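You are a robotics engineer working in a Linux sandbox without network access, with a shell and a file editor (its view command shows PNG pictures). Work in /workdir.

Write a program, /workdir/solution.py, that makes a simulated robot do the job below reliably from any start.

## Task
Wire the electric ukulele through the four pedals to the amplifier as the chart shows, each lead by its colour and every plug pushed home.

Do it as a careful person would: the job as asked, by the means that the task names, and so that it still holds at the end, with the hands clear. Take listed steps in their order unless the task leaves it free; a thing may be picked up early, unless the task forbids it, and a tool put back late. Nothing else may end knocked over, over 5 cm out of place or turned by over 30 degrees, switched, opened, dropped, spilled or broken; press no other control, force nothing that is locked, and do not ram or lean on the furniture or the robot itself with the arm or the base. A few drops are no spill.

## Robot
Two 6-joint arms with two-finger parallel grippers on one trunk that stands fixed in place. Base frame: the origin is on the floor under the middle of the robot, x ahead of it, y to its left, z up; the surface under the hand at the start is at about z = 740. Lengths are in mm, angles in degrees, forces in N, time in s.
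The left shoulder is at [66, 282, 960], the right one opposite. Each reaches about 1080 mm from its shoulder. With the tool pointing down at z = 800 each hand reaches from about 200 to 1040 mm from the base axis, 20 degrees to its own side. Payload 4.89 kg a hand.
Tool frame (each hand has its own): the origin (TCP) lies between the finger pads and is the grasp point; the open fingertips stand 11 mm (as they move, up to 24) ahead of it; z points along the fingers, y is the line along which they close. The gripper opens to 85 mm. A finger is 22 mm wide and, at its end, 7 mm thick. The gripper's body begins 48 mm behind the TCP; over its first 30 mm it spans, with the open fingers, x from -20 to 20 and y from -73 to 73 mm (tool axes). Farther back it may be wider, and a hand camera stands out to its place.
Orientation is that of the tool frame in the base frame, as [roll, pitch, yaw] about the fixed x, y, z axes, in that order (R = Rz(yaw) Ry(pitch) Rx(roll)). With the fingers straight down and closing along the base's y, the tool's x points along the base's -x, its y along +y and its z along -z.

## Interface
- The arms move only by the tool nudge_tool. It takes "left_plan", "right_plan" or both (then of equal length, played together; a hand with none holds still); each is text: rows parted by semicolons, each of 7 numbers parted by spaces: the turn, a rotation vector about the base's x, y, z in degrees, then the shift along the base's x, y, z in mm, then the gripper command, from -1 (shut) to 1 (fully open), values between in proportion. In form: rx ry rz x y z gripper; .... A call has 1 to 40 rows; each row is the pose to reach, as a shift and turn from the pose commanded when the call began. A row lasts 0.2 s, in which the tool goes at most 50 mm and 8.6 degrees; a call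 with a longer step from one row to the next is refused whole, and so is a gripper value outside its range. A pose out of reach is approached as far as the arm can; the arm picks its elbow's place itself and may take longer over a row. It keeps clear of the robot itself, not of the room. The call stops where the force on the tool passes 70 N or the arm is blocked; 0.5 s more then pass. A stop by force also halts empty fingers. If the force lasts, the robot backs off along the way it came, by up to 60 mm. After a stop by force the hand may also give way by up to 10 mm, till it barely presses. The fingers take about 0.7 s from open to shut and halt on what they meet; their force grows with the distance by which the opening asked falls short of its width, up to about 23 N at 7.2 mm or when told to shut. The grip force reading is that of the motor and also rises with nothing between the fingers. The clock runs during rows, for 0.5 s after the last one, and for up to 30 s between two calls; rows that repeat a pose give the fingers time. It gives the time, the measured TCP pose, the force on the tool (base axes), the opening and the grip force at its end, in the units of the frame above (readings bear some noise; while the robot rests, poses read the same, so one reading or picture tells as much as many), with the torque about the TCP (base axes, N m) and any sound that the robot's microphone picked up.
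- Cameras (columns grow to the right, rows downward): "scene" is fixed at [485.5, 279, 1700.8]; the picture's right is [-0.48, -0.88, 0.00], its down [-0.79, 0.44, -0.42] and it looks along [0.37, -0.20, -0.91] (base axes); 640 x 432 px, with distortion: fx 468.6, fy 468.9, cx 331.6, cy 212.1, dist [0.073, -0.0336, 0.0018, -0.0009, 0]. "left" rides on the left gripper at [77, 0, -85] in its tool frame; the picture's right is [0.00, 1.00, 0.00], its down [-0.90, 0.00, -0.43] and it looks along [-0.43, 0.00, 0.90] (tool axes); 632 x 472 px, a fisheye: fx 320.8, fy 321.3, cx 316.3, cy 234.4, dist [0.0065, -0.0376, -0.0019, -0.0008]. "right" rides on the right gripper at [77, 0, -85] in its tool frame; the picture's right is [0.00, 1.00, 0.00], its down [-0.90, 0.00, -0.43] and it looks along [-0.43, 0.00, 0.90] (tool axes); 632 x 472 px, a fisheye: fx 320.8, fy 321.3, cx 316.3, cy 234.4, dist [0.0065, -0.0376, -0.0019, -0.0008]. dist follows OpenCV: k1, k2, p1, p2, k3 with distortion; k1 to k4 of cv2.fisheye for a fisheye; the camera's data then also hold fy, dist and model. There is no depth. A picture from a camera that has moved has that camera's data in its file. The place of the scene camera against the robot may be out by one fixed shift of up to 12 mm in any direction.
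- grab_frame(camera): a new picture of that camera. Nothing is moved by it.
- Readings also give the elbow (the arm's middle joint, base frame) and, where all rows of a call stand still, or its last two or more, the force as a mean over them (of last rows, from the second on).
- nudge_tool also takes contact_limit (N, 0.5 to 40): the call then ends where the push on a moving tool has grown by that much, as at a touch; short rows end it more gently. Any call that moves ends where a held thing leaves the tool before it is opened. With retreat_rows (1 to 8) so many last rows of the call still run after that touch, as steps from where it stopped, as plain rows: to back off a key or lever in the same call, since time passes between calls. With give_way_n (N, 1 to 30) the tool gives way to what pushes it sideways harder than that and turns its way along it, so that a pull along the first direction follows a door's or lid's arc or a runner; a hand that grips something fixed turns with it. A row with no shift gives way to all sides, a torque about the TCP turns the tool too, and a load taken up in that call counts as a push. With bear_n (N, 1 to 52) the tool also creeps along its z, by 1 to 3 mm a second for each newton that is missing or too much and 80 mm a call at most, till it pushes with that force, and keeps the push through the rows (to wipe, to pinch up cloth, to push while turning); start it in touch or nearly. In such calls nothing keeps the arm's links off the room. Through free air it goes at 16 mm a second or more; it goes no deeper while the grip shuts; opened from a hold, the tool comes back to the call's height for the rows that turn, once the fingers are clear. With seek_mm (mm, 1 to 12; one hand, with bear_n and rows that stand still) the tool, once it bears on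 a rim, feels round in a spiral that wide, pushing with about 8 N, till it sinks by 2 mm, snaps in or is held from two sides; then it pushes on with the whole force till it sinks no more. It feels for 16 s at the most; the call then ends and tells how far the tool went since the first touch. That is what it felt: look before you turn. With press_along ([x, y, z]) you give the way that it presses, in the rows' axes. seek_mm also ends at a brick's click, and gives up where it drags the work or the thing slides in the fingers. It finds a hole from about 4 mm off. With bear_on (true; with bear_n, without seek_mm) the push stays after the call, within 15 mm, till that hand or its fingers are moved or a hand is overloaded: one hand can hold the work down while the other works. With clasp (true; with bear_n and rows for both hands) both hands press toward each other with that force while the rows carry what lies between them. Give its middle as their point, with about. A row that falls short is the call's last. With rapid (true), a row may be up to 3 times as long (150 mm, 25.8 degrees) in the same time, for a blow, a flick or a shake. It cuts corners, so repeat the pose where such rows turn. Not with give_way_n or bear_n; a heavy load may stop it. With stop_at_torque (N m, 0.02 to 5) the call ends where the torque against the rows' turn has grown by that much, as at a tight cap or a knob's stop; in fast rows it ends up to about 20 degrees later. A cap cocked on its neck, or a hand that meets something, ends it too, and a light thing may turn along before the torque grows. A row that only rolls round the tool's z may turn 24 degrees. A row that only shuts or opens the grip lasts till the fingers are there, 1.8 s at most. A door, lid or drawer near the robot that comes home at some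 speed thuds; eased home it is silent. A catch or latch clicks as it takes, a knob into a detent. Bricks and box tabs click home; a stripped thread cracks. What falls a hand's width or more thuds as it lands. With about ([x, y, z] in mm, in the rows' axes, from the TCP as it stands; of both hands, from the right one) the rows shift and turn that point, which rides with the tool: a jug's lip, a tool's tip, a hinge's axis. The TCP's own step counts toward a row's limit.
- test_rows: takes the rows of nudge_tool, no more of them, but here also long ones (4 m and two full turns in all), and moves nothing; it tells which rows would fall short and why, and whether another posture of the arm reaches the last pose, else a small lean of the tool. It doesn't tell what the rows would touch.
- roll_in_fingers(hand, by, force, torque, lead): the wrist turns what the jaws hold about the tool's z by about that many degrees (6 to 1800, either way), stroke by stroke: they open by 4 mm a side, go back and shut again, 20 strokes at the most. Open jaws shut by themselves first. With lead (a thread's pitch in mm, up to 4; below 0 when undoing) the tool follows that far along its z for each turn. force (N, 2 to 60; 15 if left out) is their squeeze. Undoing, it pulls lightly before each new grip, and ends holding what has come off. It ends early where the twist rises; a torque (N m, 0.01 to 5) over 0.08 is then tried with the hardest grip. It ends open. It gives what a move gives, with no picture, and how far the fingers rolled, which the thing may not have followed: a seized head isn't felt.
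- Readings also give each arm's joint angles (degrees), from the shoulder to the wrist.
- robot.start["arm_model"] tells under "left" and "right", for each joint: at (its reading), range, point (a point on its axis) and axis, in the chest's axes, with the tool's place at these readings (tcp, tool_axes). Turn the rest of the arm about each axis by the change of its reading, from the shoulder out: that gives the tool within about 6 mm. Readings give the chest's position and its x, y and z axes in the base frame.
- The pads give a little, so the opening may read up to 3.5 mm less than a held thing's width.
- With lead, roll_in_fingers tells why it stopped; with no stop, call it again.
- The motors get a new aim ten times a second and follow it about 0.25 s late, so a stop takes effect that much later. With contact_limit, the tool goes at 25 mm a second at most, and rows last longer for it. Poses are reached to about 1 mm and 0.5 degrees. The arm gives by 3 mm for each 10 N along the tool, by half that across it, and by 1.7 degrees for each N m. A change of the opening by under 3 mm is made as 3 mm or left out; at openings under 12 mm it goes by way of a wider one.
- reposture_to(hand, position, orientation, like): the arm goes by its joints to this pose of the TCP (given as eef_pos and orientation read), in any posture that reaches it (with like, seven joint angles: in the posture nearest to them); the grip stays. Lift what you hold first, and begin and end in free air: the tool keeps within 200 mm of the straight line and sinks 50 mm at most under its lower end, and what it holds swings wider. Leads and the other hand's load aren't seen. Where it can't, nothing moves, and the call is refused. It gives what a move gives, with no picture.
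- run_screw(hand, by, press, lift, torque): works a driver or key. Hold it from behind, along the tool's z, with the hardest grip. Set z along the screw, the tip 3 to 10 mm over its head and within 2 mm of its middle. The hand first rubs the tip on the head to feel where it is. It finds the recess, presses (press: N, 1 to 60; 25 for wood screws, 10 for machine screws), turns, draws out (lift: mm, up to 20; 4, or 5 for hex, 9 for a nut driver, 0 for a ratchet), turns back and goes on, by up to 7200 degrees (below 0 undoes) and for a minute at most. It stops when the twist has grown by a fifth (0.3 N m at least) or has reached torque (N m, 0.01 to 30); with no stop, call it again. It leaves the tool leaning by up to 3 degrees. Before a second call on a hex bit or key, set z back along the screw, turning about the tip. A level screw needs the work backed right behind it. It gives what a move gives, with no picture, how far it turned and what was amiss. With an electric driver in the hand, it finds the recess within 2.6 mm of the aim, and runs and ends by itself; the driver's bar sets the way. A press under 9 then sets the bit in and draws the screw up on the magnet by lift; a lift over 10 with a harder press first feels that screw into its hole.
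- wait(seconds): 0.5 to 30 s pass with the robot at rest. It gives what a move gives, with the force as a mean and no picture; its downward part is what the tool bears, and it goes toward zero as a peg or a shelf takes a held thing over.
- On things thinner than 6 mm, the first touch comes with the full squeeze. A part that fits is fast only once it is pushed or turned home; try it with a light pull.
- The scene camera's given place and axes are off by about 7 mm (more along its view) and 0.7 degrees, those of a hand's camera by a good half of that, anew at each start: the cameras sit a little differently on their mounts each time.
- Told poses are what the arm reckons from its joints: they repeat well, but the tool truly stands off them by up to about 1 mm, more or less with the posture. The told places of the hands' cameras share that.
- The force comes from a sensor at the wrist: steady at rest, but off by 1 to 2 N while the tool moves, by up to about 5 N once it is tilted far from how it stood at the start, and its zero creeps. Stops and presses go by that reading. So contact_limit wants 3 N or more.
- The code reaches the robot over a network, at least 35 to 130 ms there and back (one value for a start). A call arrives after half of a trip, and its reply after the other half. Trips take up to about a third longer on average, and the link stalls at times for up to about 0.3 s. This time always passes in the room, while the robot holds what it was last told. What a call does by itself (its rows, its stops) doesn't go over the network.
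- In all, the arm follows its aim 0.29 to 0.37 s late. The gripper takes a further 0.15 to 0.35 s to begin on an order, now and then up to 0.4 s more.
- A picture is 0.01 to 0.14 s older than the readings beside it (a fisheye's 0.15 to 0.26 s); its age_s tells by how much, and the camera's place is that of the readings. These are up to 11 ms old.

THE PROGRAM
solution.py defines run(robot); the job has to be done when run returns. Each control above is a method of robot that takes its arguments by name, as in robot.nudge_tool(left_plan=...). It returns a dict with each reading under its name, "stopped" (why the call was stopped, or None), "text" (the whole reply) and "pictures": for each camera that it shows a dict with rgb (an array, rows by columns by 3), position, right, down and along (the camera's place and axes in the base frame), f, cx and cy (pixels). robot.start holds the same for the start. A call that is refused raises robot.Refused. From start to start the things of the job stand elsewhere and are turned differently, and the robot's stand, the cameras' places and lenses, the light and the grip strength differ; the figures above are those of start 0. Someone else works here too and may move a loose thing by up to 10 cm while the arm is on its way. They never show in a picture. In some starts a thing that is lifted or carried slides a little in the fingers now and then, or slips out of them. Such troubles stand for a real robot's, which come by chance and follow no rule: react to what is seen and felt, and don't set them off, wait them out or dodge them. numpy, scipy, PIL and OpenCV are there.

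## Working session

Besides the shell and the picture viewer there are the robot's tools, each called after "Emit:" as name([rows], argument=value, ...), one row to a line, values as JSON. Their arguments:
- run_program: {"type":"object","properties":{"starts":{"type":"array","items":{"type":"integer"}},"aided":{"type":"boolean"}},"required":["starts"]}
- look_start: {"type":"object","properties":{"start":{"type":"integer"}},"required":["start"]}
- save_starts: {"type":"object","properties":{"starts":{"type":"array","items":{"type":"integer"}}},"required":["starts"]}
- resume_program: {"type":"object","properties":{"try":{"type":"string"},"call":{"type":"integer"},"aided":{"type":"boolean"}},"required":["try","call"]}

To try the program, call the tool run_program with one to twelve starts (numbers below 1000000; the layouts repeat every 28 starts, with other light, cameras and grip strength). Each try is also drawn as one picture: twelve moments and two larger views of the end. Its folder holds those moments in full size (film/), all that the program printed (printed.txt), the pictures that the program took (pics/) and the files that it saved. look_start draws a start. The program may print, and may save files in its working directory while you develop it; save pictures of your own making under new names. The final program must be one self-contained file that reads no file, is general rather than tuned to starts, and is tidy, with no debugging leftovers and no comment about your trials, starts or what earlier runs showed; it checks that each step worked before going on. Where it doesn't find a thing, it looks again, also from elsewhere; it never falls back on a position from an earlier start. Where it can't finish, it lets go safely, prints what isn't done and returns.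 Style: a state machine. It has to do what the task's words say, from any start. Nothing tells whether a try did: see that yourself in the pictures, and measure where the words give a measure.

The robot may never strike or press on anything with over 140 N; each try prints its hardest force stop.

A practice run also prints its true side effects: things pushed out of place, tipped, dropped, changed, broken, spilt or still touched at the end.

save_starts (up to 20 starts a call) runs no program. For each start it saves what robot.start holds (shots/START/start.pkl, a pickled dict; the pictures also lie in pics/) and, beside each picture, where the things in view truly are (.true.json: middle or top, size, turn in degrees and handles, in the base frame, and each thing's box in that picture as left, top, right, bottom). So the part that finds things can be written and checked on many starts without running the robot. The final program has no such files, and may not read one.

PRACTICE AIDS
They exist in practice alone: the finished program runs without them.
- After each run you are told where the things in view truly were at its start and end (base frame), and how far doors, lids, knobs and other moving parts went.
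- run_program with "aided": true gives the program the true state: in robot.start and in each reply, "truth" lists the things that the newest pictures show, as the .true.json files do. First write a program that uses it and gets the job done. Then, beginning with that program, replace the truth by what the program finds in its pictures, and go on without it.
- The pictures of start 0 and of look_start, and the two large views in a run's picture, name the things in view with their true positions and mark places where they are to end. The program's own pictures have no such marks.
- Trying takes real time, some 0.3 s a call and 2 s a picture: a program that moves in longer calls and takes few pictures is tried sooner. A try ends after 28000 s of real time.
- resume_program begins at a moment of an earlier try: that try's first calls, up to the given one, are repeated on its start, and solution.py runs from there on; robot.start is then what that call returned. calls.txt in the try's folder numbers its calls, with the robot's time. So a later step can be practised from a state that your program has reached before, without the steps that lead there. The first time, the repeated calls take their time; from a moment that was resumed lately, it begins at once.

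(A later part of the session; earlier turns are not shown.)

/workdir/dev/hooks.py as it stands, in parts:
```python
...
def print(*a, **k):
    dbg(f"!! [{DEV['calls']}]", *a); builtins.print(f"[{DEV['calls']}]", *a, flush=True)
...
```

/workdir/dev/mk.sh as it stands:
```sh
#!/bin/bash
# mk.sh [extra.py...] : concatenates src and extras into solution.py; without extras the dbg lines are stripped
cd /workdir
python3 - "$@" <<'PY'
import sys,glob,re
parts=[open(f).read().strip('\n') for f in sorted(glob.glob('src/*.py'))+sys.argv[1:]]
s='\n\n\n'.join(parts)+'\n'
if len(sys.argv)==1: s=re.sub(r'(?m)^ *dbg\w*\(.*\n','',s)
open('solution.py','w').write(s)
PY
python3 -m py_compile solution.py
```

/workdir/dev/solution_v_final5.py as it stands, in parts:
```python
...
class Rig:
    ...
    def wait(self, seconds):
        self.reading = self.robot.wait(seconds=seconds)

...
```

Emit:
run_program(starts=[3039,3075,3080,3110,3140,3170,3200,3230,3260,3294,3324,3358], aided=false)

```text
start 3039: the program ran to its end; ended at 1192 s after 385 calls; force stops 0; side effects: none; picture: runs/067_start3039/film.png
truly, at the start (base frame, mm): red lead middle [965.0, -98.0, 743.0]; red plug middle [877.0, -19.0, 747.0], turned -120.0 degrees; red plug middle [853.0, -64.0, 747.0], turned -118.0 degrees; yellow lead middle [984.0, 307.0, 743.0]; yellow plug middle [871.0, 274.0, 747.0], turned -62.0 degrees; yellow plug middle [895.0, 230.0, 747.0], turned -62.0 degrees; green lead middle [963.0, -150.0, 745.0]; green plug middle [849.0, -118.0, 747.0], turned -98.0 degrees; green plug middle [847.0, -171.0, 747.0], turned -91.0 degrees; blue lead middle [987.0, 116.0, 748.0]; blue plug middle [876.0, 175.0, 747.0], turned -111.0 degrees; blue plug middle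 [878.0, 115.0, 747.0], turned -107.0 degrees; white lead middle [950.0, 99.0, 746.0]; white plug middle [841.0, 101.0, 748.0], turned 82.0 degrees; white plug middle [837.0, 69.0, 747.0], turned 107.0 degrees; practice amplifier middle [681.0, -295.0, 795.0], turned -92.0 degrees
truly, at the end (base frame, mm): red lead middle [679.0, 345.0, 894.0]; red plug middle [694.0, 402.0, 782.0], turned -55.0 degrees; red plug middle [713.0, 283.0, 796.0], turned 161.0 degrees; yellow lead middle [675.0, 121.0, 847.0]; yellow plug middle [713.0, 227.0, 796.0], turned 63.0 degrees; yellow plug middle [713.0, 23.0, 796.0], turned -139.0 degrees; green lead middle [688.0, 67.0, 890.0]; green plug middle [713.0, 153.0, 796.0], turned -14.0 degrees; green plug middle [713.0, -33.0, 796.0], turned 122.0 degrees; blue lead middle [672.0, -5.0, 834.0]; blue plug middle [713.0, -107.0, 796.0], turned 8.0 degrees; blue plug middle [713.0, 97.0, 796.0], turned -153.0 degrees; white lead middle [772.0, -217.0, 877.0]; white plug middle [713.0, -163.0, 796.0], turned 168.0 degrees; white plug middle [715.0, -262.0, 844.0], turned -100.0 degrees; practice amplifier middle [681.0, -295.0, 795.0], turned -92.0 degrees
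All leads are wired.

start 3075: the program ran to its end; ended at 1206 s after 386 calls; force stops 0; side effects: none; picture: runs/067_start3075/film.png
truly, at the start (base frame, mm): red lead middle [942.0, -137.0, 746.0]; red plug middle [828.0, -129.0, 747.0], turned 80.0 degrees; red plug middle [840.0, -178.0, 748.0], turned 119.0 degrees; yellow lead middle [941.0, 195.0, 743.0]; yellow plug middle [824.0, 205.0, 747.0], turned -83.0 degrees; yellow plug middle [830.0, 156.0, 747.0], turned -83.0 degrees; green lead middle [910.0, -231.0, 743.0]; green plug middle [797.0, -264.0, 747.0], turned -62.0 degrees; green plug middle [820.0, -308.0, 747.0], turned -62.0 degrees; blue lead middle [975.0, 53.0, 743.0]; blue plug middle [883.0, 75.0, 747.0], turned -112.0 degrees; blue plug middle [865.0, 29.0, 747.0], turned -112.0 degrees; white lead middle [928.0, -40.0, 743.0]; white plug middle [813.0, -15.0, 747.0], turned -90.0 degrees; white plug middle [812.0, -65.0, 747.0], turned -91.0 degrees; practice amplifier middle [668.0, -401.0, 795.0], turned -77.0 degrees
truly, at the end (base frame, mm): red lead middle [786.0, 205.0, 795.0]; red plug middle [761.0, 287.0, 782.0], turned 158.0 degrees; red plug middle [713.0, 183.0, 796.0], turned -32.0 degrees; yellow lead middle [747.0, 35.0, 869.0]; yellow plug middle [713.0, -77.0, 796.0], turned -133.0 degrees; yellow plug middle [713.0, 127.0, 796.0], turned 68.0 degrees; green lead middle [691.0, -33.0, 891.0]; green plug middle [713.0, 53.0, 796.0], turned -15.0 degrees; green plug middle [713.0, -133.0, 796.0], turned 119.0 degrees; blue lead middle [690.0, -103.0, 826.0]; blue plug middle [713.0, -3.0, 796.0], turned 38.0 degrees; blue plug middle [713.0, -207.0, 796.0], turned -160.0 degrees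; white lead middle [668.0, -282.0, 909.0]; white plug middle [713.0, -263.0, 796.0], turned -56.0 degrees; white plug middle [693.0, -361.0, 844.0], turned 163.0 degrees; practice amplifier middle [668.0, -401.0, 795.0], turned -77.0 degrees
All leads are wired.

start 3080: the program ran to its end; ended at 1214 s after 379 calls; force stops 0; side effects: none; picture: runs/067_start3080/film.png
truly, at the start (base frame, mm): red lead middle [943.0, -7.0, 744.0]; red plug middle [836.0, 40.0, 747.0], turned -103.0 degrees; red plug middle [825.0, -8.0, 747.0], turned -99.0 degrees; yellow lead middle [1018.0, 212.0, 744.0]; yellow plug middle [908.0, 214.0, 747.0], turned -91.0 degrees; yellow plug middle [907.0, 164.0, 747.0], turned -91.0 degrees; green lead middle [937.0, -42.0, 744.0]; green plug middle [821.0, -58.0, 747.0], turned -69.0 degrees; green plug middle [837.0, -105.0, 747.0], turned -71.0 degrees; blue lead middle [920.0, 232.0, 743.0]; blue plug middle [800.0, 229.0, 747.0], turned -60.0 degrees; blue plug middle [825.0, 186.0, 747.0], turned -60.0 degrees; white lead middle [922.0, 97.0, 743.0]; white plug middle [811.0, 136.0, 747.0], turned -97.0 degrees; white plug middle [805.0, 86.0, 747.0], turned -97.0 degrees; practice amplifier middle [729.0, -255.0, 795.0], turned -81.0 degrees
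truly, at the end (base frame, mm): red lead middle [689.0, 386.0, 894.0]; red plug middle [714.0, 443.0, 782.0], turned 19.0 degrees; red plug middle [713.0, 333.0, 796.0], turned -123.0 degrees; yellow lead middle [681.0, 171.0, 852.0]; yellow plug middle [713.0, 277.0, 796.0], turned 72.0 degrees; yellow plug middle [713.0, 73.0, 796.0], turned -132.0 degrees; green lead middle [762.0, 103.0, 864.0]; green plug middle [713.0, 203.0, 796.0], turned 163.0 degrees; green plug middle [713.0, 17.0, 796.0], turned -76.0 degrees; blue lead middle [673.0, 45.0, 853.0]; blue plug middle [713.0, 147.0, 796.0], turned -47.0 degrees; blue plug middle [713.0, -57.0, 796.0], turned -125.0 degrees; white lead middle [702.0, -156.0, 920.0]; white plug middle [713.0, -113.0, 796.0], turned 12.0 degrees; white plug middle [757.0, -216.0, 844.0], turned -113.0 degrees; practice amplifier middle [729.0, -255.0, 795.0], turned -81.0 degrees
All leads are wired.

start 3110: the program ran to its end; ended at 1221 s after 385 calls; force stops 0; side effects: none; picture: runs/067_start3110/film.png
truly, at the start (base frame, mm): red lead middle [960.0, -104.0, 743.0]; red plug middle [851.0, -60.0, 747.0], turned -100.0 degrees; red plug middle [842.0, -109.0, 747.0], turned -100.0 degrees; yellow lead middle [915.0, 164.0, 743.0]; yellow plug middle [830.0, 244.0, 747.0], turned -121.0 degrees; yellow plug middle [804.0, 201.0, 747.0], turned -121.0 degrees; green lead middle [926.0, -227.0, 743.0]; green plug middle [824.0, -168.0, 747.0], turned -108.0 degrees; green plug middle [809.0, -215.0, 747.0], turned -108.0 degrees; blue lead middle [971.0, 63.0, 744.0]; blue plug middle [866.0, 123.0, 747.0], turned -113.0 degrees; blue plug middle [860.0, 82.0, 747.0], turned -110.0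 degrees; white lead middle [927.0, 14.0, 745.0]; white plug middle [812.0, 35.0, 747.0], turned -90.0 degrees; white plug middle [812.0, -15.0, 747.0], turned -89.0 degrees; practice amplifier middle [685.0, -359.0, 795.0], turned -104.0 degrees
truly, at the end (base frame, mm): red lead middle [732.0, 292.0, 899.0]; red plug middle [772.0, 330.0, 782.0], turned -53.0 degrees; red plug middle [713.0, 233.0, 796.0], turned 157.0 degrees; yellow lead middle [675.0, 72.0, 846.0]; yellow plug middle [713.0, 177.0, 796.0], turned 67.0 degrees; yellow plug middle [713.0, -27.0, 796.0], turned -138.0 degrees; green lead middle [760.0, 2.0, 857.0]; green plug middle [713.0, -83.0, 796.0], turned 111.0 degrees; green plug middle [713.0, 103.0, 796.0], turned -21.0 degrees; blue lead middle [675.0, -54.0, 832.0]; blue plug middle [713.0, -157.0, 796.0], turned 1.0 degrees; blue plug middle [713.0, 47.0, 796.0], turned -144.0 degrees; white lead middle [694.0, -250.0, 918.0]; white plug middle [713.0, -213.0, 796.0], turned -40.0 degrees; white plug middle [725.0, -334.0, 844.0], turned -112.0 degrees; practice amplifier middle [685.0, -359.0, 795.0], turned -104.0 degrees
All leads are wired.

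start 3140: the program ran to its end; ended at 1179 s after 384 calls; force stops 0; side effects: none; picture: runs/067_start3140/film.png
truly, at the start (base frame, mm): red lead middle [911.0, -109.0, 743.0]; red plug middle [798.0, -74.0, 747.0], turned -95.0 degrees; red plug middle [794.0, -124.0, 747.0], turned -95.0 degrees; yellow lead middle [947.0, 290.0, 743.0]; yellow plug middle [832.0, 266.0, 747.0], turned -66.0 degrees; yellow plug middle [852.0, 220.0, 747.0], turned -66.0 degrees; green lead middle [918.0, -211.0, 743.0]; green plug middle [806.0, -174.0, 747.0], turned -96.0 degrees; green plug middle [801.0, -224.0, 747.0], turned -96.0 degrees; blue lead middle [929.0, 151.0, 743.0]; blue plug middle [811.0, 162.0, 747.0], turned -83.0 degrees; blue plug middle [818.0, 113.0, 747.0], turned -83.0 degrees; white lead middle [945.0, 74.0, 743.0]; white plug middle [828.0, 59.0, 747.0], turned -70.0 degrees; white plug middle [845.0, 12.0, 747.0], turned -70.0 degrees; practice amplifier middle [735.0, -350.0, 795.0], turned -98.0 degrees
truly, at the end (base frame, mm): red lead middle [686.0, 290.0, 896.0]; red plug middle [699.0, 348.0, 782.0], turned -53.0 degrees; red plug middle [713.0, 233.0, 796.0], turned 158.0 degrees; yellow lead middle [748.0, 82.0, 871.0]; yellow plug middle [713.0, -27.0, 796.0], turned -153.0 degrees; yellow plug middle [713.0, 177.0, 796.0], turned 59.0 degrees; green lead middle [754.0, 0.0, 846.0]; green plug middle [713.0, -83.0, 796.0], turned 162.0 degrees; green plug middle [713.0, 103.0, 796.0], turned -72.0 degrees; blue lead middle [681.0, -57.0, 842.0]; blue plug middle [713.0, 47.0, 796.0], turned 84.0 degrees; blue plug middle [713.0, -157.0, 796.0], turned -170.0 degrees; white lead middle [717.0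, -258.0, 923.0]; white plug middle [713.0, -213.0, 796.0], turned 14.0 degrees; white plug middle [772.0, -321.0, 844.0], turned -121.0 degrees; practice amplifier middle [735.0, -350.0, 795.0], turned -98.0 degrees
All leads are wired.

start 3170: the program ran to its end; ended at 1185 s after 380 calls; force stops 0; side effects: none; picture: runs/067_start3170/film.png
truly, at the start (base frame, mm): red lead middle [949.0, -163.0, 745.0]; red plug middle [832.0, -173.0, 747.0], turned -75.0 degrees; red plug middle [845.0, -220.0, 747.0], turned -69.0 degrees; yellow lead middle [927.0, 127.0, 743.0]; yellow plug middle [810.0, 137.0, 747.0], turned -82.0 degrees; yellow plug middle [816.0, 87.0, 747.0], turned -82.0 degrees; green lead middle [913.0, -298.0, 743.0]; green plug middle [799.0, -267.0, 747.0], turned -93.0 degrees; green plug middle [796.0, -317.0, 747.0], turned -93.0 degrees; blue lead middle [920.0, 2.0, 743.0]; blue plug middle [809.0, 43.0, 747.0], turned -98.0 degrees; blue plug middle [803.0, -7.0, 747.0], turned -98.0 degrees; white lead middle [909.0, -157.0, 743.0]; white plug middle [826.0, -75.0, 747.0], turned -118.0 degrees; white plug middle [798.0, -117.0, 747.0], turned -123.0 degrees; practice amplifier middle [743.0, -440.0, 795.0], turned -70.0 degrees
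truly, at the end (base frame, mm): red lead middle [671.0, 187.0, 895.0]; red plug middle [676.0, 237.0, 782.0], turned -56.0 degrees; red plug middle [713.0, 133.0, 796.0], turned 152.0 degrees; yellow lead middle [745.0, -15.0, 870.0]; yellow plug middle [713.0, -127.0, 796.0], turned -124.0 degrees; yellow plug middle [713.0, 77.0, 796.0], turned 63.0 degrees; green lead middle [758.0, -98.0, 862.0]; green plug middle [713.0, -183.0, 796.0], turned 129.0 degrees; green plug middle [713.0, 3.0, 796.0], turned -28.0 degrees; blue lead middle [675.0, -154.0, 837.0]; blue plug middle [713.0, -53.0, 796.0], turned 24.0 degrees; blue plug middle [713.0, -257.0, 796.0], turned -168.0 degrees; white lead middle [719.0, -331.0, 923.0]; white plug middle [713.0, -313.0, 796.0], turned -54.0 degrees; white plug middle [762.0, -396.0, 844.0], turned 162.0 degrees; practice amplifier middle [743.0, -440.0, 795.0], turned -70.0 degrees
All leads are wired.

start 3200: the program ran to its end; ended at 1210 s after 387 calls; force stops 0; side effects: none; picture: runs/067_start3200/film.png
truly, at the start (base frame, mm): red lead middle [956.0, -198.0, 743.0]; red plug middle [848.0, -151.0, 747.0], turned -101.0 degrees; red plug middle [838.0, -200.0, 747.0], turned -101.0 degrees; yellow lead middle [959.0, 162.0, 743.0]; yellow plug middle [844.0, 142.0, 747.0], turned -68.0 degrees; yellow plug middle [863.0, 95.0, 747.0], turned -68.0 degrees; green lead middle [915.0, -284.0, 743.0]; green plug middle [798.0, -278.0, 747.0], turned -81.0 degrees; green plug middle [805.0, -327.0, 747.0], turned -81.0 degrees; blue lead middle [937.0, 11.0, 743.0]; blue plug middle [824.0, 41.0, 747.0], turned -93.0 degrees; blue plug middle [821.0, -9.0, 747.0], turned -93.0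 degrees; white lead middle [958.0, -72.0, 743.0]; white plug middle [841.0, -54.0, 747.0], turned -86.0 degrees; white plug middle [844.0, -104.0, 747.0], turned -86.0 degrees; practice amplifier middle [672.0, -459.0, 795.0], turned -92.0 degrees
truly, at the end (base frame, mm): red lead middle [676.0, 183.0, 896.0]; red plug middle [686.0, 229.0, 782.0], turned -59.0 degrees; red plug middle [713.0, 133.0, 796.0], turned 165.0 degrees; yellow lead middle [744.0, -15.0, 873.0]; yellow plug middle [713.0, -127.0, 796.0], turned -130.0 degrees; yellow plug middle [713.0, 77.0, 796.0], turned 68.0 degrees; green lead middle [691.0, -83.0, 890.0]; green plug middle [713.0, 3.0, 796.0], turned -22.0 degrees; green plug middle [713.0, -183.0, 796.0], turned 115.0 degrees; blue lead middle [677.0, -154.0, 836.0]; blue plug middle [713.0, -53.0, 796.0], turned 32.0 degrees; blue plug middle [713.0, -257.0, 796.0], turned -176.0 degrees; white lead middle [694.0, -343.0, 921.0]; white plug middle [713.0, -313.0, 796.0], turned -57.0 degrees; white plug middle [706.0, -427.0, 844.0], turned 161.0 degrees; practice amplifier middle [672.0, -459.0, 795.0], turned -92.0 degrees
All leads are wired.

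start 3230: the program ran to its end; ended at 1204 s after 389 calls; force stops 0; side effects: none; picture: runs/067_start3230/film.png
truly, at the start (base frame, mm): red lead middle [972.0, -52.0, 743.0]; red plug middle [855.0, -66.0, 747.0], turned -74.0 degrees; red plug middle [872.0, -114.0, 747.0], turned -69.0 degrees; yellow lead middle [1009.0, 247.0, 743.0]; yellow plug middle [893.0, 234.0, 747.0], turned -71.0 degrees; yellow plug middle [909.0, 186.0, 747.0], turned -71.0 degrees; green lead middle [1006.0, -163.0, 743.0]; green plug middle [889.0, -172.0, 747.0], turned -74.0 degrees; green plug middle [903.0, -220.0, 747.0], turned -74.0 degrees; blue lead middle [1009.0, 126.0, 743.0]; blue plug middle [892.0, 126.0, 747.0], turned -77.0 degrees; blue plug middle [903.0, 77.0, 747.0], turned -77.0 degrees; white lead middle [965.0, 22.0, 743.0]; white plug middle [848.0, 39.0, 747.0], turned -89.0 degrees; white plug middle [852.0, -11.0, 747.0], turned -83.0 degrees; practice amplifier middle [773.0, -356.0, 795.0], turned -75.0 degrees
truly, at the end (base frame, mm): red lead middle [758.0, 296.0, 899.0]; red plug middle [778.0, 344.0, 782.0], turned -56.0 degrees; red plug middle [763.0, 233.0, 796.0], turned 153.0 degrees; yellow lead middle [726.0, 71.0, 851.0]; yellow plug middle [763.0, 177.0, 796.0], turned 59.0 degrees; yellow plug middle [763.0, -27.0, 796.0], turned -135.0 degrees; green lead middle [739.0, 17.0, 889.0]; green plug middle [763.0, 103.0, 796.0], turned -4.0 degrees; green plug middle [763.0, -83.0, 796.0], turned 109.0 degrees; blue lead middle [726.0, -55.0, 836.0]; blue plug middle [763.0, 47.0, 796.0], turned 33.0 degrees; blue plug middle [763.0, -157.0, 796.0], turned -179.0 degrees; white lead middle [752.0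, -251.0, 923.0]; white plug middle [763.0, -213.0, 796.0], turned 21.0 degrees; white plug middle [796.0, -315.0, 844.0], turned -122.0 degrees; practice amplifier middle [773.0, -356.0, 795.0], turned -75.0 degrees
All leads are wired.

start 3260: the program ran to its end; ended at 1220 s after 384 calls; force stops 0; side effects: none; picture: runs/067_start3260/film.png
truly, at the start (base frame, mm): red lead middle [974.0, -86.0, 743.0]; red plug middle [875.0, -50.0, 747.0], turned -96.0 degrees; red plug middle [870.0, -100.0, 747.0], turned -96.0 degrees; yellow lead middle [947.0, 191.0, 743.0]; yellow plug middle [858.0, 266.0, 747.0], turned -119.0 degrees; yellow plug middle [832.0, 222.0, 747.0], turned -112.0 degrees; green lead middle [955.0, -200.0, 744.0]; green plug middle [853.0, -178.0, 747.0], turned -102.0 degrees; green plug middle [842.0, -227.0, 747.0], turned -102.0 degrees; blue lead middle [921.0, 110.0, 743.0]; blue plug middle [805.0, 126.0, 747.0], turned -81.0 degrees; blue plug middle [807.0, 76.0, 747.0], turned -86.0 degrees; white lead middle [927.0, 10.0, 743.0]; white plug middle [812.0, 35.0, 747.0], turned -90.0 degrees; white plug middle [812.0, -15.0, 747.0], turned -90.0 degrees; practice amplifier middle [681.0, -368.0, 795.0], turned -90.0 degrees
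truly, at the end (base frame, mm): red lead middle [672.0, 296.0, 882.0]; red plug middle [689.0, 348.0, 782.0], turned -78.0 degrees; red plug middle [713.0, 233.0, 796.0], turned 142.0 degrees; yellow lead middle [677.0, 71.0, 852.0]; yellow plug middle [713.0, 177.0, 796.0], turned 66.0 degrees; yellow plug middle [713.0, -27.0, 796.0], turned -139.0 degrees; green lead middle [694.0, 23.0, 895.0]; green plug middle [713.0, 103.0, 796.0], turned -38.0 degrees; green plug middle [713.0, -83.0, 796.0], turned 148.0 degrees; blue lead middle [671.0, -54.0, 842.0]; blue plug middle [713.0, 47.0, 796.0], turned 19.0 degrees; blue plug middle [713.0, -157.0, 796.0], turned -166.0 degrees; white lead middle [677.0, -259.0, 914.0]; white plug middle [713.0, -213.0, 796.0], turned 19.0 degrees; white plug middle [714.0, -334.0, 844.0], turned -124.0 degrees; practice amplifier middle [681.0, -368.0, 795.0], turned -90.0 degrees
All leads are wired.

start 3294: the program ran to its end; ended at 1380 s after 466 calls; force stops 0; side effects: none; picture: runs/067_start3294/film.png
truly, at the start (base frame, mm): red lead middle [924.0, -123.0, 743.0]; red plug middle [816.0, -73.0, 747.0], turned -103.0 degrees; red plug middle [807.0, -123.0, 747.0], turned -102.0 degrees; yellow lead middle [913.0, 227.0, 743.0]; yellow plug middle [795.0, 225.0, 747.0], turned -76.0 degrees; yellow plug middle [807.0, 176.0, 747.0], turned -76.0 degrees; green lead middle [972.0, -184.0, 745.0]; green plug middle [854.0, -175.0, 747.0], turned -86.0 degrees; green plug middle [861.0, -221.0, 747.0], turned -83.0 degrees; blue lead middle [948.0, 117.0, 743.0]; blue plug middle [831.0, 127.0, 747.0], turned -83.0 degrees; blue plug middle [837.0, 77.0, 747.0], turned -83.0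 degrees; white lead middle [922.0, 8.0, 743.0]; white plug middle [806.0, 26.0, 747.0], turned -87.0 degrees; white plug middle [809.0, -24.0, 747.0], turned -87.0 degrees; practice amplifier middle [739.0, -342.0, 795.0], turned -80.0 degrees
truly, at the end (base frame, mm): red lead middle [691.0, 292.0, 897.0]; red plug middle [709.0, 343.0, 782.0], turned -54.0 degrees; red plug middle [713.0, 233.0, 796.0], turned 159.0 degrees; yellow lead middle [745.0, 85.0, 871.0]; yellow plug middle [713.0, -27.0, 796.0], turned -128.0 degrees; yellow plug middle [713.0, 177.0, 796.0], turned 66.0 degrees; green lead middle [759.0, 2.0, 865.0]; green plug middle [713.0, -83.0, 796.0], turned 111.0 degrees; green plug middle [713.0, 103.0, 796.0], turned -21.0 degrees; blue lead middle [674.0, -54.0, 835.0]; blue plug middle [713.0, 47.0, 796.0], turned 24.0 degrees; blue plug middle [713.0, -157.0, 796.0], turned -168.0 degrees; white lead middle [698.0, -279.0, 866.0]; white plug middle [713.0, -213.0, 796.0], turned 22.0 degrees; white plug middle [765.0, -303.0, 844.0], turned -126.0 degrees; practice amplifier middle [739.0, -342.0, 795.0], turned -80.0 degrees
All leads are wired.

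start 3324: the program ran to its end; ended at 1206 s after 384 calls; force stops 0; side effects: none; picture: runs/067_start3324/film.png
truly, at the start (base frame, mm): red lead middle [953.0, -86.0, 743.0]; red plug middle [840.0, -49.0, 747.0], turned -96.0 degrees; red plug middle [835.0, -99.0, 747.0], turned -96.0 degrees; yellow lead middle [998.0, 244.0, 743.0]; yellow plug middle [882.0, 229.0, 747.0], turned -70.0 degrees; yellow plug middle [899.0, 182.0, 747.0], turned -70.0 degrees; green lead middle [949.0, -241.0, 743.0]; green plug middle [848.0, -179.0, 747.0], turned -110.0 degrees; green plug middle [832.0, -226.0, 747.0], turned -110.0 degrees; blue lead middle [925.0, 111.0, 744.0]; blue plug middle [820.0, 164.0, 747.0], turned -105.0 degrees; blue plug middle [808.0, 116.0, 747.0], turned -103.0 degrees; white lead middle [937.0, 64.0, 744.0]; white plug middle [820.0, 52.0, 747.0], turned -76.0 degrees; white plug middle [836.0, 3.0, 747.0], turned -68.0 degrees; practice amplifier middle [704.0, -371.0, 795.0], turned -84.0 degrees
truly, at the end (base frame, mm): red lead middle [689.0, 290.0, 897.0]; red plug middle [709.0, 339.0, 782.0], turned -53.0 degrees; red plug middle [713.0, 233.0, 796.0], turned 156.0 degrees; yellow lead middle [677.0, 72.0, 847.0]; yellow plug middle [713.0, 177.0, 796.0], turned 68.0 degrees; yellow plug middle [713.0, -27.0, 796.0], turned -142.0 degrees; green lead middle [688.0, 17.0, 888.0]; green plug middle [713.0, 103.0, 796.0], turned -11.0 degrees; green plug middle [713.0, -83.0, 796.0], turned 120.0 degrees; blue lead middle [756.0, -51.0, 869.0]; blue plug middle [713.0, 47.0, 796.0], turned -148.0 degrees; blue plug middle [713.0, -157.0, 796.0], turned -20.0 degrees; white lead middle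 [680.0, -267.0, 908.0]; white plug middle [713.0, -213.0, 796.0], turned 17.0 degrees; white plug middle [733.0, -334.0, 844.0], turned -124.0 degrees; practice amplifier middle [704.0, -371.0, 795.0], turned -84.0 degrees
All leads are wired.

start 3358: the program ran to its end; ended at 1173 s after 386 calls; force stops 0; side effects: none; picture: runs/067_start3358/film.png
truly, at the start (base frame, mm): red lead middle [948.0, -92.0, 743.0]; red plug middle [835.0, -59.0, 747.0], turned -94.0 degrees; red plug middle [831.0, -109.0, 747.0], turned -94.0 degrees; yellow lead middle [922.0, 189.0, 743.0]; yellow plug middle [812.0, 230.0, 747.0], turned -98.0 degrees; yellow plug middle [805.0, 181.0, 747.0], turned -98.0 degrees; green lead middle [968.0, -189.0, 743.0]; green plug middle [859.0, -163.0, 747.0], turned -90.0 degrees; green plug middle [859.0, -213.0, 747.0], turned -90.0 degrees; blue lead middle [963.0, 105.0, 743.0]; blue plug middle [849.0, 123.0, 747.0], turned -89.0 degrees; blue plug middle [849.0, 73.0, 747.0], turned -89.0 degrees; white lead middle [912.0, -13.0, 743.0]; white plug middle [802.0, 29.0, 747.0], turned -99.0 degrees; white plug middle [794.0, -21.0, 747.0], turned -99.0 degrees; practice amplifier middle [663.0, -370.0, 795.0], turned -84.0 degrees
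truly, at the end (base frame, mm): red lead middle [682.0, 294.0, 895.0]; red plug middle [699.0, 349.0, 782.0], turned -56.0 degrees; red plug middle [713.0, 233.0, 796.0], turned 162.0 degrees; yellow lead middle [745.0, 85.0, 871.0]; yellow plug middle [713.0, -27.0, 796.0], turned -129.0 degrees; yellow plug middle [713.0, 177.0, 796.0], turned 65.0 degrees; green lead middle [679.0, 26.0, 880.0]; green plug middle [713.0, 103.0, 796.0], turned -16.0 degrees; green plug middle [713.0, -83.0, 796.0], turned 98.0 degrees; blue lead middle [669.0, -55.0, 843.0]; blue plug middle [713.0, 47.0, 796.0], turned 23.0 degrees; blue plug middle [713.0, -157.0, 796.0], turned -168.0 degrees; white lead middle [664.0, -255.0, 909.0]; white plug middle [713.0, -213.0, 796.0], turned 20.0 degrees; white plug middle [692.0, -332.0, 844.0], turned -124.0 degrees; practice amplifier middle [663.0, -370.0, 795.0], turned -84.0 degrees
All leads are wired.
```

```bash
cd /workdir && cat runs/067_start3294/printed.txt; wc -l runs/067_start3294/calls.txt; awk '{print}' runs/067_start3294/calls.txt | cut -c1-150 | sed -n '1,5p'; ls runs/067_start3294 runs/067_start3294/pics | head -30; ls runs/067_start3294/pics | wc -l; ls runs/067_start3324/pics | wc -l
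```

```text
All leads are wired.
466 runs/067_start3294/calls.txt
1 2.4 s nudge_tool
2 4.7 s nudge_tool
3 4.8 s grab_frame
4 7.6 s nudge_tool
5 7.6 s grab_frame
runs/067_start3294:
calls.txt
film
film.png
pics
printed.txt
solution.py

runs/067_start3294/pics:
000_left.json
000_left.png
000_right.json
000_right.png
000_scene.json
000_scene.png
003_left.json
003_left.png
006_left.json
006_left.png
010_right.json
010_right.png
012_right.json
012_right.png
015_right.json
015_right.png
017_right.json
017_right.png
020_right.json
020_right.png
022_right.json
258
226
```

View /workdir/runs/067_start3294/film.png

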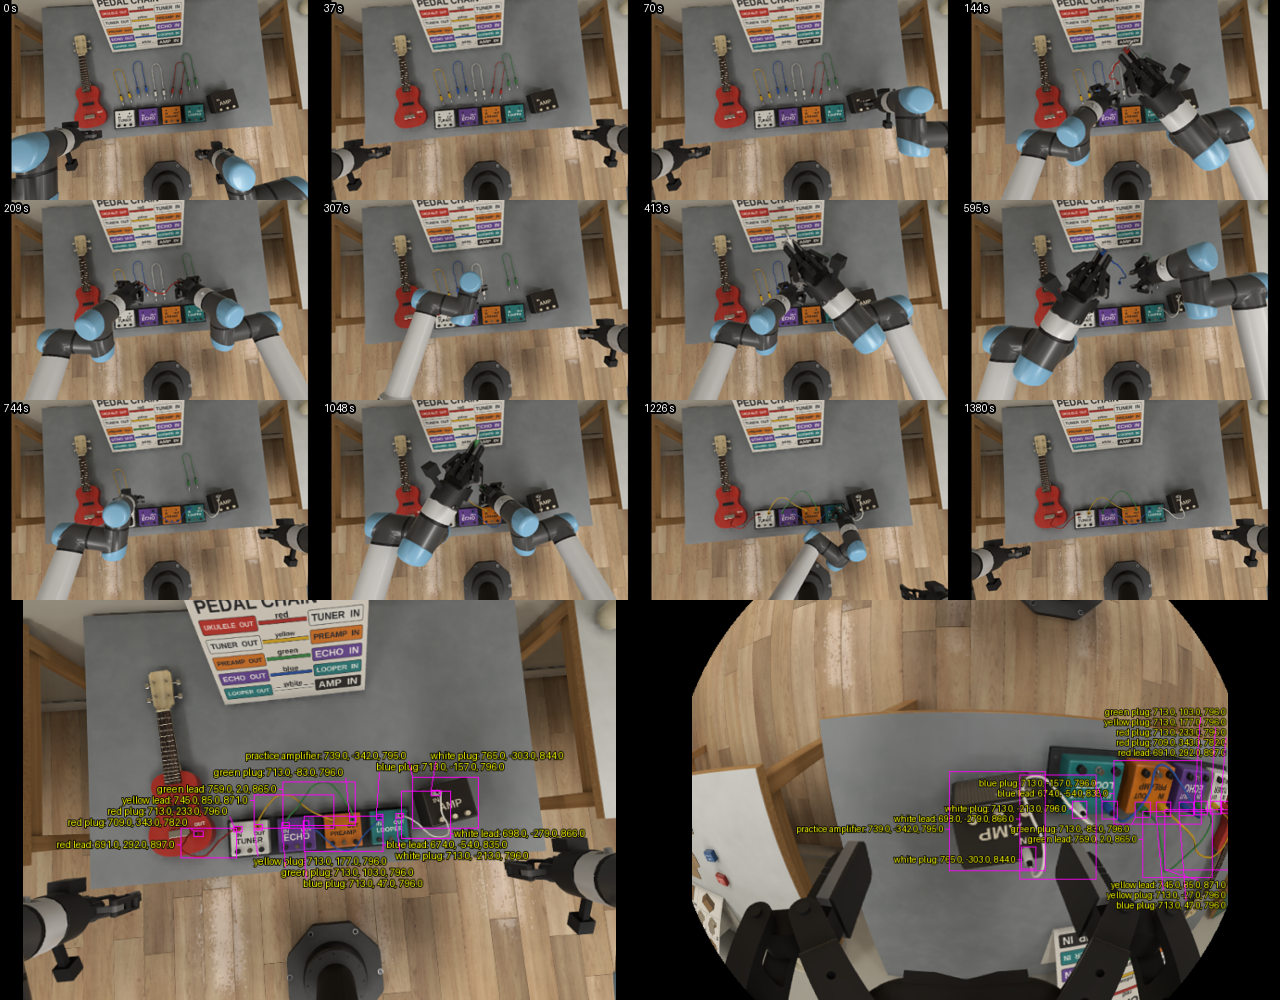

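```bash
cd /workdir && cat dev/t.py; ls runs/067_start3294/pics/*.png | sed 's/.*\///' | tail -45 | tr '\n' ' '; sed -n '360,466p' runs/067_start3294/calls.txt | tr '\n' ';'
```

```text
from PIL import Image, ImageDraw
import glob,sys
fs=[f for f in sorted(glob.glob(f'/workdir/runs/{sys.argv[1]}/pics/*.png')) if int(sys.argv[2])<=int(f.split('/')[-1][:3])<=int(sys.argv[3])]
W=Image.new('RGB',(4*474,((len(fs)+3)//4)*354))
for i,f in enumerate(fs):
    im=Image.open(f).resize((474,354),Image.LANCZOS); ImageDraw.Draw(im).text((3,3),f.split('/')[-1],fill='yellow'); W.paste(im,(474*(i%4),354*(i//4)))
W.save('/tmp/a.png')
326_left.png 335_right.png 337_right.png 348_right.png 351_right.png 362_left.png 364_left.png 366_left.png 368_left.png 370_left.png 378_right.png 380_right.png 382_right.png 384_right.png 386_right.png 390_left.png 392_left.png 402_right.png 404_right.png 415_left.png 417_left.png 419_left.png 421_left.png 425_right.png 427_right.png 429_right.png 431_right.png 457_left.png 459_left.png 461_left.png 463_left.png 466_right.png 468_right.png 470_right.png 472_right.png 482_left.png 484_left.png 500_left.png 502_left.png 505_left.png 507_left.png 510_right.png 512_right.png 514_right.png 516_right.png 360 1143.2 s nudge_tool;361 1145.0 s nudge_tool;362 1147.3 s nudge_tool;363 1156.3 s nudge_tool;364 1159.5 s nudge_tool;365 1161.8 s nudge_tool;366 1164.3 s nudge_tool;367 1164.4 s grab_frame;368 1166.5 s nudge_tool;369 1166.6 s grab_frame;370 1169.2 s nudge_tool;371 1169.3 s grab_frame;372 1171.5 s nudge_tool;373 1171.5 s grab_frame;374 1174.5 s nudge_tool;375 1177.0 s nudge_tool;376 1179.4 s nudge_tool;377 1179.5 s grab_frame;378 1181.6 s nudge_tool;379 1181.7 s grab_frame;380 1184.3 s nudge_tool;381 1184.4 s grab_frame;382 1186.6 s nudge_tool;383 1186.7 s grab_frame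;384 1191.6 s nudge_tool;385 1193.8 s nudge_tool;386 1198.6 s nudge_tool;387 1202.1 s nudge_tool;388 1205.2 s nudge_tool;389 1206.6 s nudge_tool;390 1208.5 s nudge_tool;391 1212.4 s nudge_tool;392 1214.3 s nudge_tool;393 1215.6 s nudge_tool;394 1217.0 s nudge_tool;395 1219.1 s nudge_tool;396 1223.1 s nudge_tool;397 1225.1 s nudge_tool;398 1226.4 s nudge_tool;399 1227.7 s nudge_tool;400 1229.9 s nudge_tool;401 1233.2 s nudge_tool;402 1235.1 s nudge_tool;403 1244.2 s nudge_tool;404 1249.0 s nudge_tool;405 1251.3 s nudge_tool;406 1253.6 s nudge_tool;407 1256.0 s nudge_tool;408 1256.1 s grab_frame;409 1258.3 s nudge_tool;410 1258.3 s grab_frame;411 1261.0 s nudge_tool;412 1261.0 s grab_frame;413 1263.2 s nudge_tool;414 1263.3 s grab_frame;415 1266.2 s nudge_tool;416 1268.6 s nudge_tool;417 1268.7 s grab_frame;418 1270.9 s nudge_tool;419 1270.9 s grab_frame;420 1273.5 s nudge_tool;421 1273.6 s grab_frame;422 1275.8 s nudge_tool;423 1275.9 s grab_frame;424 1280.9 s nudge_tool;425 1283.2 s nudge_tool;426 1288.1 s nudge_tool;427 1291.6 s nudge_tool;428 1295.0 s nudge_tool;429 1297.3 s nudge_tool;430 1301.2 s nudge_tool;431 1304.8 s nudge_tool;432 1304.8 s grab_frame;433 1306.4 s nudge_tool;434 1306.5 s grab_frame;435 1309.4 s nudge_tool;436 1311.7 s nudge_tool;437 1315.1 s nudge_tool;438 1318.8 s nudge_tool;439 1321.4 s nudge_tool;440 1322.7 s nudge_tool;441 1327.8 s nudge_tool;442 1330.8 s nudge_tool;443 1332.5 s nudge_tool;444 1334.8 s nudge_tool;445 1343.9 s nudge_tool;446 1348.7 s nudge_tool;447 1351.0 s nudge_tool;448 1353.4 s nudge_tool;449 1355.8 s nudge_tool;450 1355.8 s grab_frame;451 1358.0 s nudge_tool;452 1358.1 s grab_frame;453 1360.7 s nudge_tool;454 1360.8 s grab_frame;455 1362.9 s nudge_tool;456 1363.0 s grab_frame;457 1366.0 s nudge_tool;458 1368.3 s nudge_tool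;459 1368.4 s grab_frame;460 1370.6 s nudge_tool;461 1370.6 s grab_frame;462 1373.2 s nudge_tool;463 1373.3 s grab_frame;464 1375.5 s nudge_tool;465 1375.5 s grab_frame;466 1380.0 s nudge_tool;
```

```bash
cd /workdir && grep -n "def stand_out" -A45 solution.py
```

```text
832:def stand_out(views, colour, seated, point):
833-    """How far the plug in the socket at a point is seen to stand above its seat; infinite for a bare hole."""
834-    views = [view for view in views
835-             if norm(view.project(seated.centre) - view.centre) < SIGHT_RADIUS and norm(view.eye.p - point) < 380]
836-    if not views:
837-        return 0.0
838-    heights = np.arange(-4, PIN_LENGTH, 0.5)
839-    scores = PlugFit(views, colour).score(seated.centre + heights[:, None] * Z, np.tile(-Z, (len(heights), 1)), 0.8)
840-    bare = any(score > 0.7 for view in views for _, score in socket_marks(view, point, 3))
841-    if scores.max() > 0.7:
842-        return heights[scores.argmax()]
843-    return np.inf if bare else 0.0
844-
845-
846-def stirred(before, after):
847-    """Whether anything has moved between two pictures from the same place."""
848-    change = cv2.blur(after.rgb / after.rgb.mean() - before.rgb / before.rgb.mean(), (5, 5))
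849-    return (np.abs(change).max(axis=-1) > 0.2).sum() > 25
850-
851-
852-# ---------------------------------------------------------------------------------------- planning
853-
854-OUT_OF_REACH = -1000.0
855-CLEAR_Z = 1000.0  # a tool this high is clear of the wired cables
856-SNAG = 15.0  # the pull on a hand that tells of a caught cable
857-ESCAPE_ROLLS, ESCAPE_SHIFTS = (60, -60), ((-60, 0, 40), (70, 0, 0), (0, 70, 20), (0, -70, 20))
858-HOME = {hand: Pose(np.array([600.0, SIDE[hand] * 400, 1080]), DOWN) for hand in HANDS}
859-WITHDRAWN = {hand: HOME[hand].shifted(-200 * X) for hand in HANDS}
860-
861-
862-def facing(target, R, distance):
863-    """The tool pose with frame R whose camera has the target a little above its picture's middle."""
864-    return Pose(target - R @ (np.array([77, 0, -85]) + distance * unit([-0.25, 0, 0.97])), R)
865-
866-
867-class Planner:
868-    """Knows what is in the way, and moves the arms round it."""
869-
870-    def __init__(self, rig):
871-        self.rig = rig
872-        self.solid = {"table": Box.standing((1000, 0), 0, (820, 2000, 40), TABLE_Z - 40)}
873-        self.cables = {}
874-        self.collisions = 0
875-        self.caught = False  # whether a hand hangs in a cable
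876-
877-    def hidden(self, eye, points):
```

```bash
cd /workdir && dev/py dev/t.py 067_start3294 415 516 && python3 -c "
from PIL import Image
im=Image.open('/tmp/a.png'); print(im.size)"
```

```text
python3.13: can't open file '/workdir/dev/dev/t.py': [Errno 2] No such file or directory
```

View /tmp/a.png

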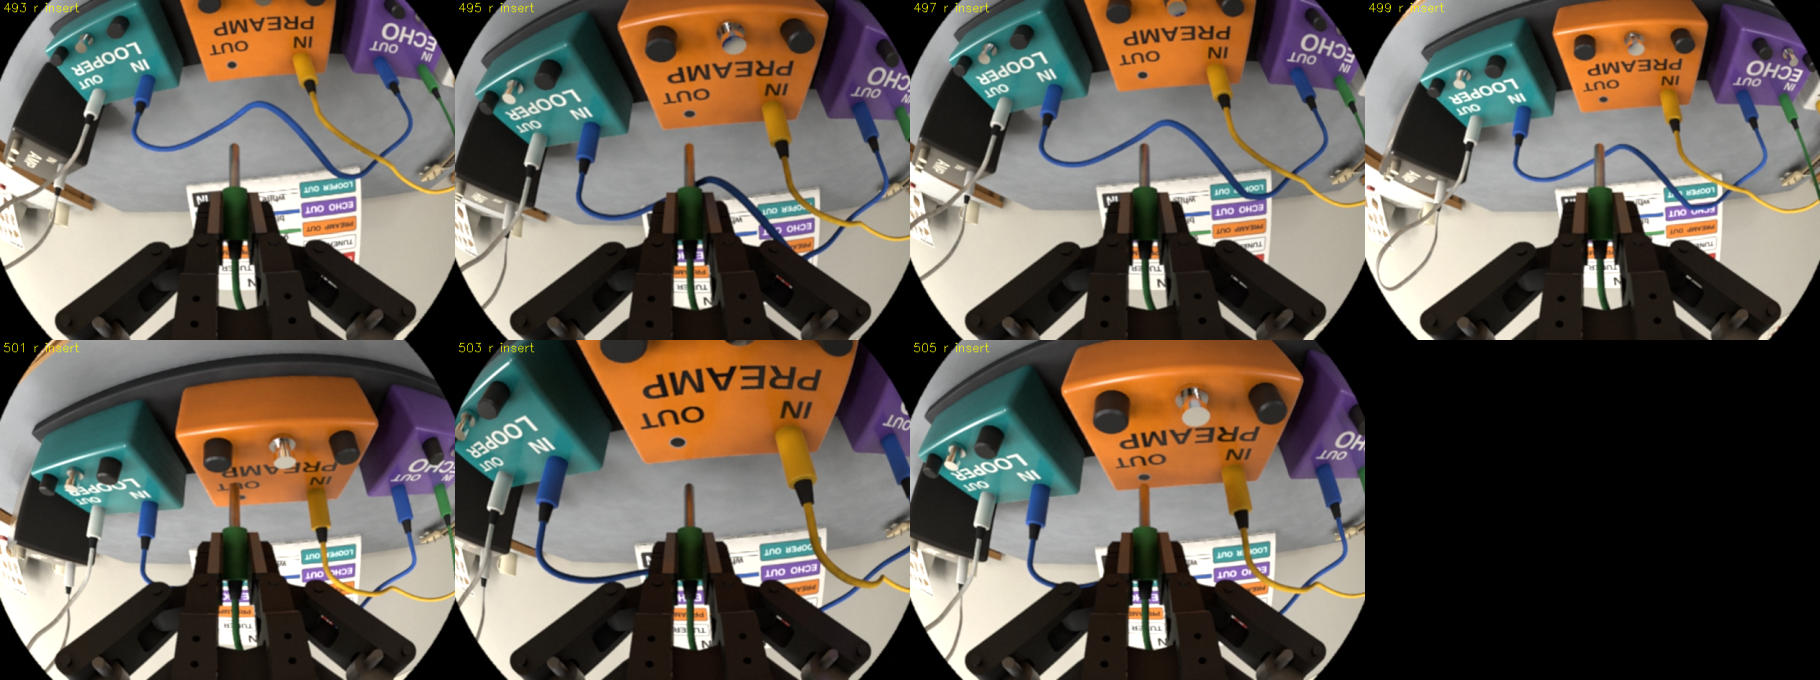

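```bash
cd /workdir && dev/py t.py 067_start3294 415 516 && echo ok
```

```text
ok
```

View /tmp/a.png

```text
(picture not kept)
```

```bash
cd /workdir && cat > solution.py <<'EOF'
def run(robot):
    robot.wait(seconds=0.5)
EOF
cat dev/hooks.py | head -90
```

```text
import pickle, time, os, traceback, builtins
DEV = dict(calls=0, views=[], state='', t0=time.time())
def dbg(*a):
    with open('log.txt', 'a') as f: builtins.print(*a, file=f)
def dbg_fit(*a): pass
def print(*a, **k):
    dbg(f"!! [{DEV['calls']}]", *a); builtins.print(f"[{DEV['calls']}]", *a, flush=True)
class Counted:
    def __init__(s, r): s._r = r; s.start = r.start; s.Refused = r.Refused
    def __getattr__(s, n):
        f = getattr(s._r, n)
        def g(**k):
            DEV['calls'] += 1
            r = f(**k); DEV['last'] = r
            if r.get('time') is not None: DEV['time'] = r['time']
            if (r.get('stopped') or r.get('heard')) and 'seek_mm' not in k: dbg(f"   [{DEV['calls']}] {r.get('heard','')} {r.get('stopped')}"[:200])
            return r
        return g
_look = Rig.look
def look(self, hand):
    v = _look(self, hand); v.truth = DEV['last'].get('truth')
    d = {k: x for k, x in vars(v).items() if k != 'rgb'}; d.update({k: (d[k].p, d[k].R) for k in ('tool', 'told', 'eye')})
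    job = DEV['job']
    d.update(state=DEV['state'], call=DEV['calls'], gain=self.gain[hand], colour=job.lead and job.lead.colour,
             held={h: p and (p.centre, p.axis) for h, p in job.held.items()}, other=(lambda P: (P.p, P.R))(self.measured(OTHER[hand])))
    os.makedirs('v', exist_ok=True); pickle.dump(d, open(f"v/{DEV['calls']:04d}.pkl", 'wb'))
    return v
Rig.look = look
class _P(pickle.Pickler):
    def persistent_id(s, o):
        if isinstance(o, Counted): return 'robot'
        if isinstance(o, type) and o.__name__ in globals() and globals()[o.__name__] is o: return o.__name__
def _save(job, name):
    rd = job.rig.reading; job.rig.reading = {k: v for k, v in rd.items() if k != 'pictures'}
    fl, job.failed = job.failed, None
    os.makedirs('s', exist_ok=True)
    try: _P(open(f"s/{DEV['calls']:04d}_{name}.pkl", 'wb')).dump((job, name, DEV['calls']))
    except Exception as e: dbg('nosave', e)
    job.rig.reading = rd; job.failed = fl
def _wrap(name):
    f = getattr(Job, name)
    def g(self):
        DEV['state'] = name; DEV['job'] = self
        dbg(f"[{DEV['calls']}] t={DEV.get('time',0):.0f} real={time.time()-DEV['t0']:.0f} {name} {self.lead.colour if self.lead else ''}")
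        _save(self, name)
        if 'AT' in globals():
            nxt = AT(self, name)
            if nxt is not None: return nxt or None
        return f(self)
    g.__name__ = name
    setattr(Job, name, g)
for _n in 'survey find pick_up take dangle insert unplug slacken put_off inspect reseat finish'.split(): _wrap(_n)
def run(robot):
    r = Counted(robot)
    if 'RESUME' in globals():
        class U(pickle.Unpickler):
            def persistent_load(s, i): return r if i == 'robot' else globals()[i]
        job, name, DEV['calls'] = U(open(RESUME, 'rb')).load()
        job.rig.reading = robot.start; DEV['job'] = job
        if 'PATCH' in globals(): PATCH(job)
        first = getattr(job, name); job.survey = lambda: (job.__dict__.pop('survey'), first)[1]
    else: job = Job(r)
    DEV['job'] = job
    try: job.run()
    except Exception: print(traceback.format_exc())
    print('END time', DEV.get('time'), 'real', round(time.time() - DEV['t0']))
```

Emit:
resume_program(try="067_start3294", call=383, aided=true)

```text
start 3294: the program ran to its end; ended at 1188 s after 1 calls; force stops 0; side effects: none; picture: runs/068_start3294/film.png
truly, at the start (base frame, mm): red lead middle [924.0, -123.0, 743.0]; red plug middle [816.0, -73.0, 747.0], turned -103.0 degrees; red plug middle [807.0, -123.0, 747.0], turned -102.0 degrees; yellow lead middle [913.0, 227.0, 743.0]; yellow plug middle [795.0, 225.0, 747.0], turned -76.0 degrees; yellow plug middle [807.0, 176.0, 747.0], turned -76.0 degrees; green lead middle [972.0, -184.0, 745.0]; green plug middle [854.0, -175.0, 747.0], turned -86.0 degrees; green plug middle [861.0, -221.0, 747.0], turned -83.0 degrees; blue lead middle [948.0, 117.0, 743.0]; blue plug middle [831.0, 127.0,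 747.0], turned -83.0 degrees; blue plug middle [837.0, 77.0, 747.0], turned -83.0 degrees; white lead middle [922.0, 8.0, 743.0]; white plug middle [806.0, 26.0, 747.0], turned -87.0 degrees; white plug middle [809.0, -24.0, 747.0], turned -87.0 degrees; practice amplifier middle [739.0, -342.0, 795.0], turned -80.0 degrees
truly, at the end (base frame, mm): red lead middle [691.0, 292.0, 897.0]; red plug middle [709.0, 343.0, 782.0], turned -54.0 degrees; red plug middle [713.0, 233.0, 796.0], turned 159.0 degrees; yellow lead middle [745.0, 85.0, 871.0]; yellow plug middle [713.0, -27.0, 796.0], turned -128.0 degrees; yellow plug middle [713.0, 177.0, 796.0], turned 66.0 degrees; green lead middle [759.0, 2.0, 865.0]; green plug middle [713.0, -83.0, 796.0], turned 111.0 degrees; green plug middle [713.0, 103.0, 796.0], turned -21.0 degrees; blue lead middle [674.0, -54.0, 835.0]; blue plug middle [713.0, 47.0, 796.0], turned 24.0 degrees; blue plug middle [713.0, -157.0, 796.0], turned -168.0 degrees; white lead middle [705.0, -253.0, 920.0]; white plug middle [713.0, -213.0, 796.0], turned 22.0 degrees; white plug middle [765.0, -303.0, 844.0], turned -127.0 degrees; practice amplifier middle [739.0, -342.0, 795.0], turned -80.0 degrees
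```

```bash
cd /workdir && dev/mk.sh && md5sum solution.py dev/solution_v_final5.py; uptime; nproc; grep -n "dbg" src/60_job.py | head -30; grep -h "proud" runs/*/log.txt | tail -20
```

```text
7017e4cf35da197e749541af1cc3fc3c  solution.py
7017e4cf35da197e749541af1cc3fc3c  dev/solution_v_final5.py
 02:31:45 up 20:02,  0 users,  load average: 0.00, 0.00, 0.00
2
213:                dbg('LOST', hand)
253:        dbg('closed', hand, self.rig.opening(hand), held.centre.round(1), held.axis.round(3))
327:        dbg('pinch', *[(b.hand, round(b.merit, 1), b.plug.centre.round(1), b.width, (b.pose.p - b.plug.centre).round(1)) for b in [max(pinches, key=lambda pinch: pinch.merit)]][0])
424:                dbg('azimuth', azimuth, len(path.p))
449:        dbg('moved', (plug.tip - rough.tip).round(1), plug.centre.round(1), plug.axis.round(3))
527:        dbg('relocated', socket.point.round(1))
537:            dbg('swept', height, shift, self.rig.force(hand))
551:            dbg('PUSHED', self.lead.colour, hand, azimuth, offset, 'depth', self.depth(hand, socket).round(1), rig.reading.get("heard"), rig.force(hand), [v for k, v in rig.reading.items() if 'first touch' in k])
554:                dbg('FIRMED', self.depth(hand, socket).round(1), rig.force(hand))
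580:            dbg('PRESSED', np.round(before, 1), depth.round(1), rig.snaps > snaps, rig.force(hand))
611:        dbg('marks', [((mark - socket.point).round(1), round(score, 2)) for mark, score in marks])
645:        dbg('PULLED', stopped, self.rig.opening(hand), self.rig.force(hand))
```

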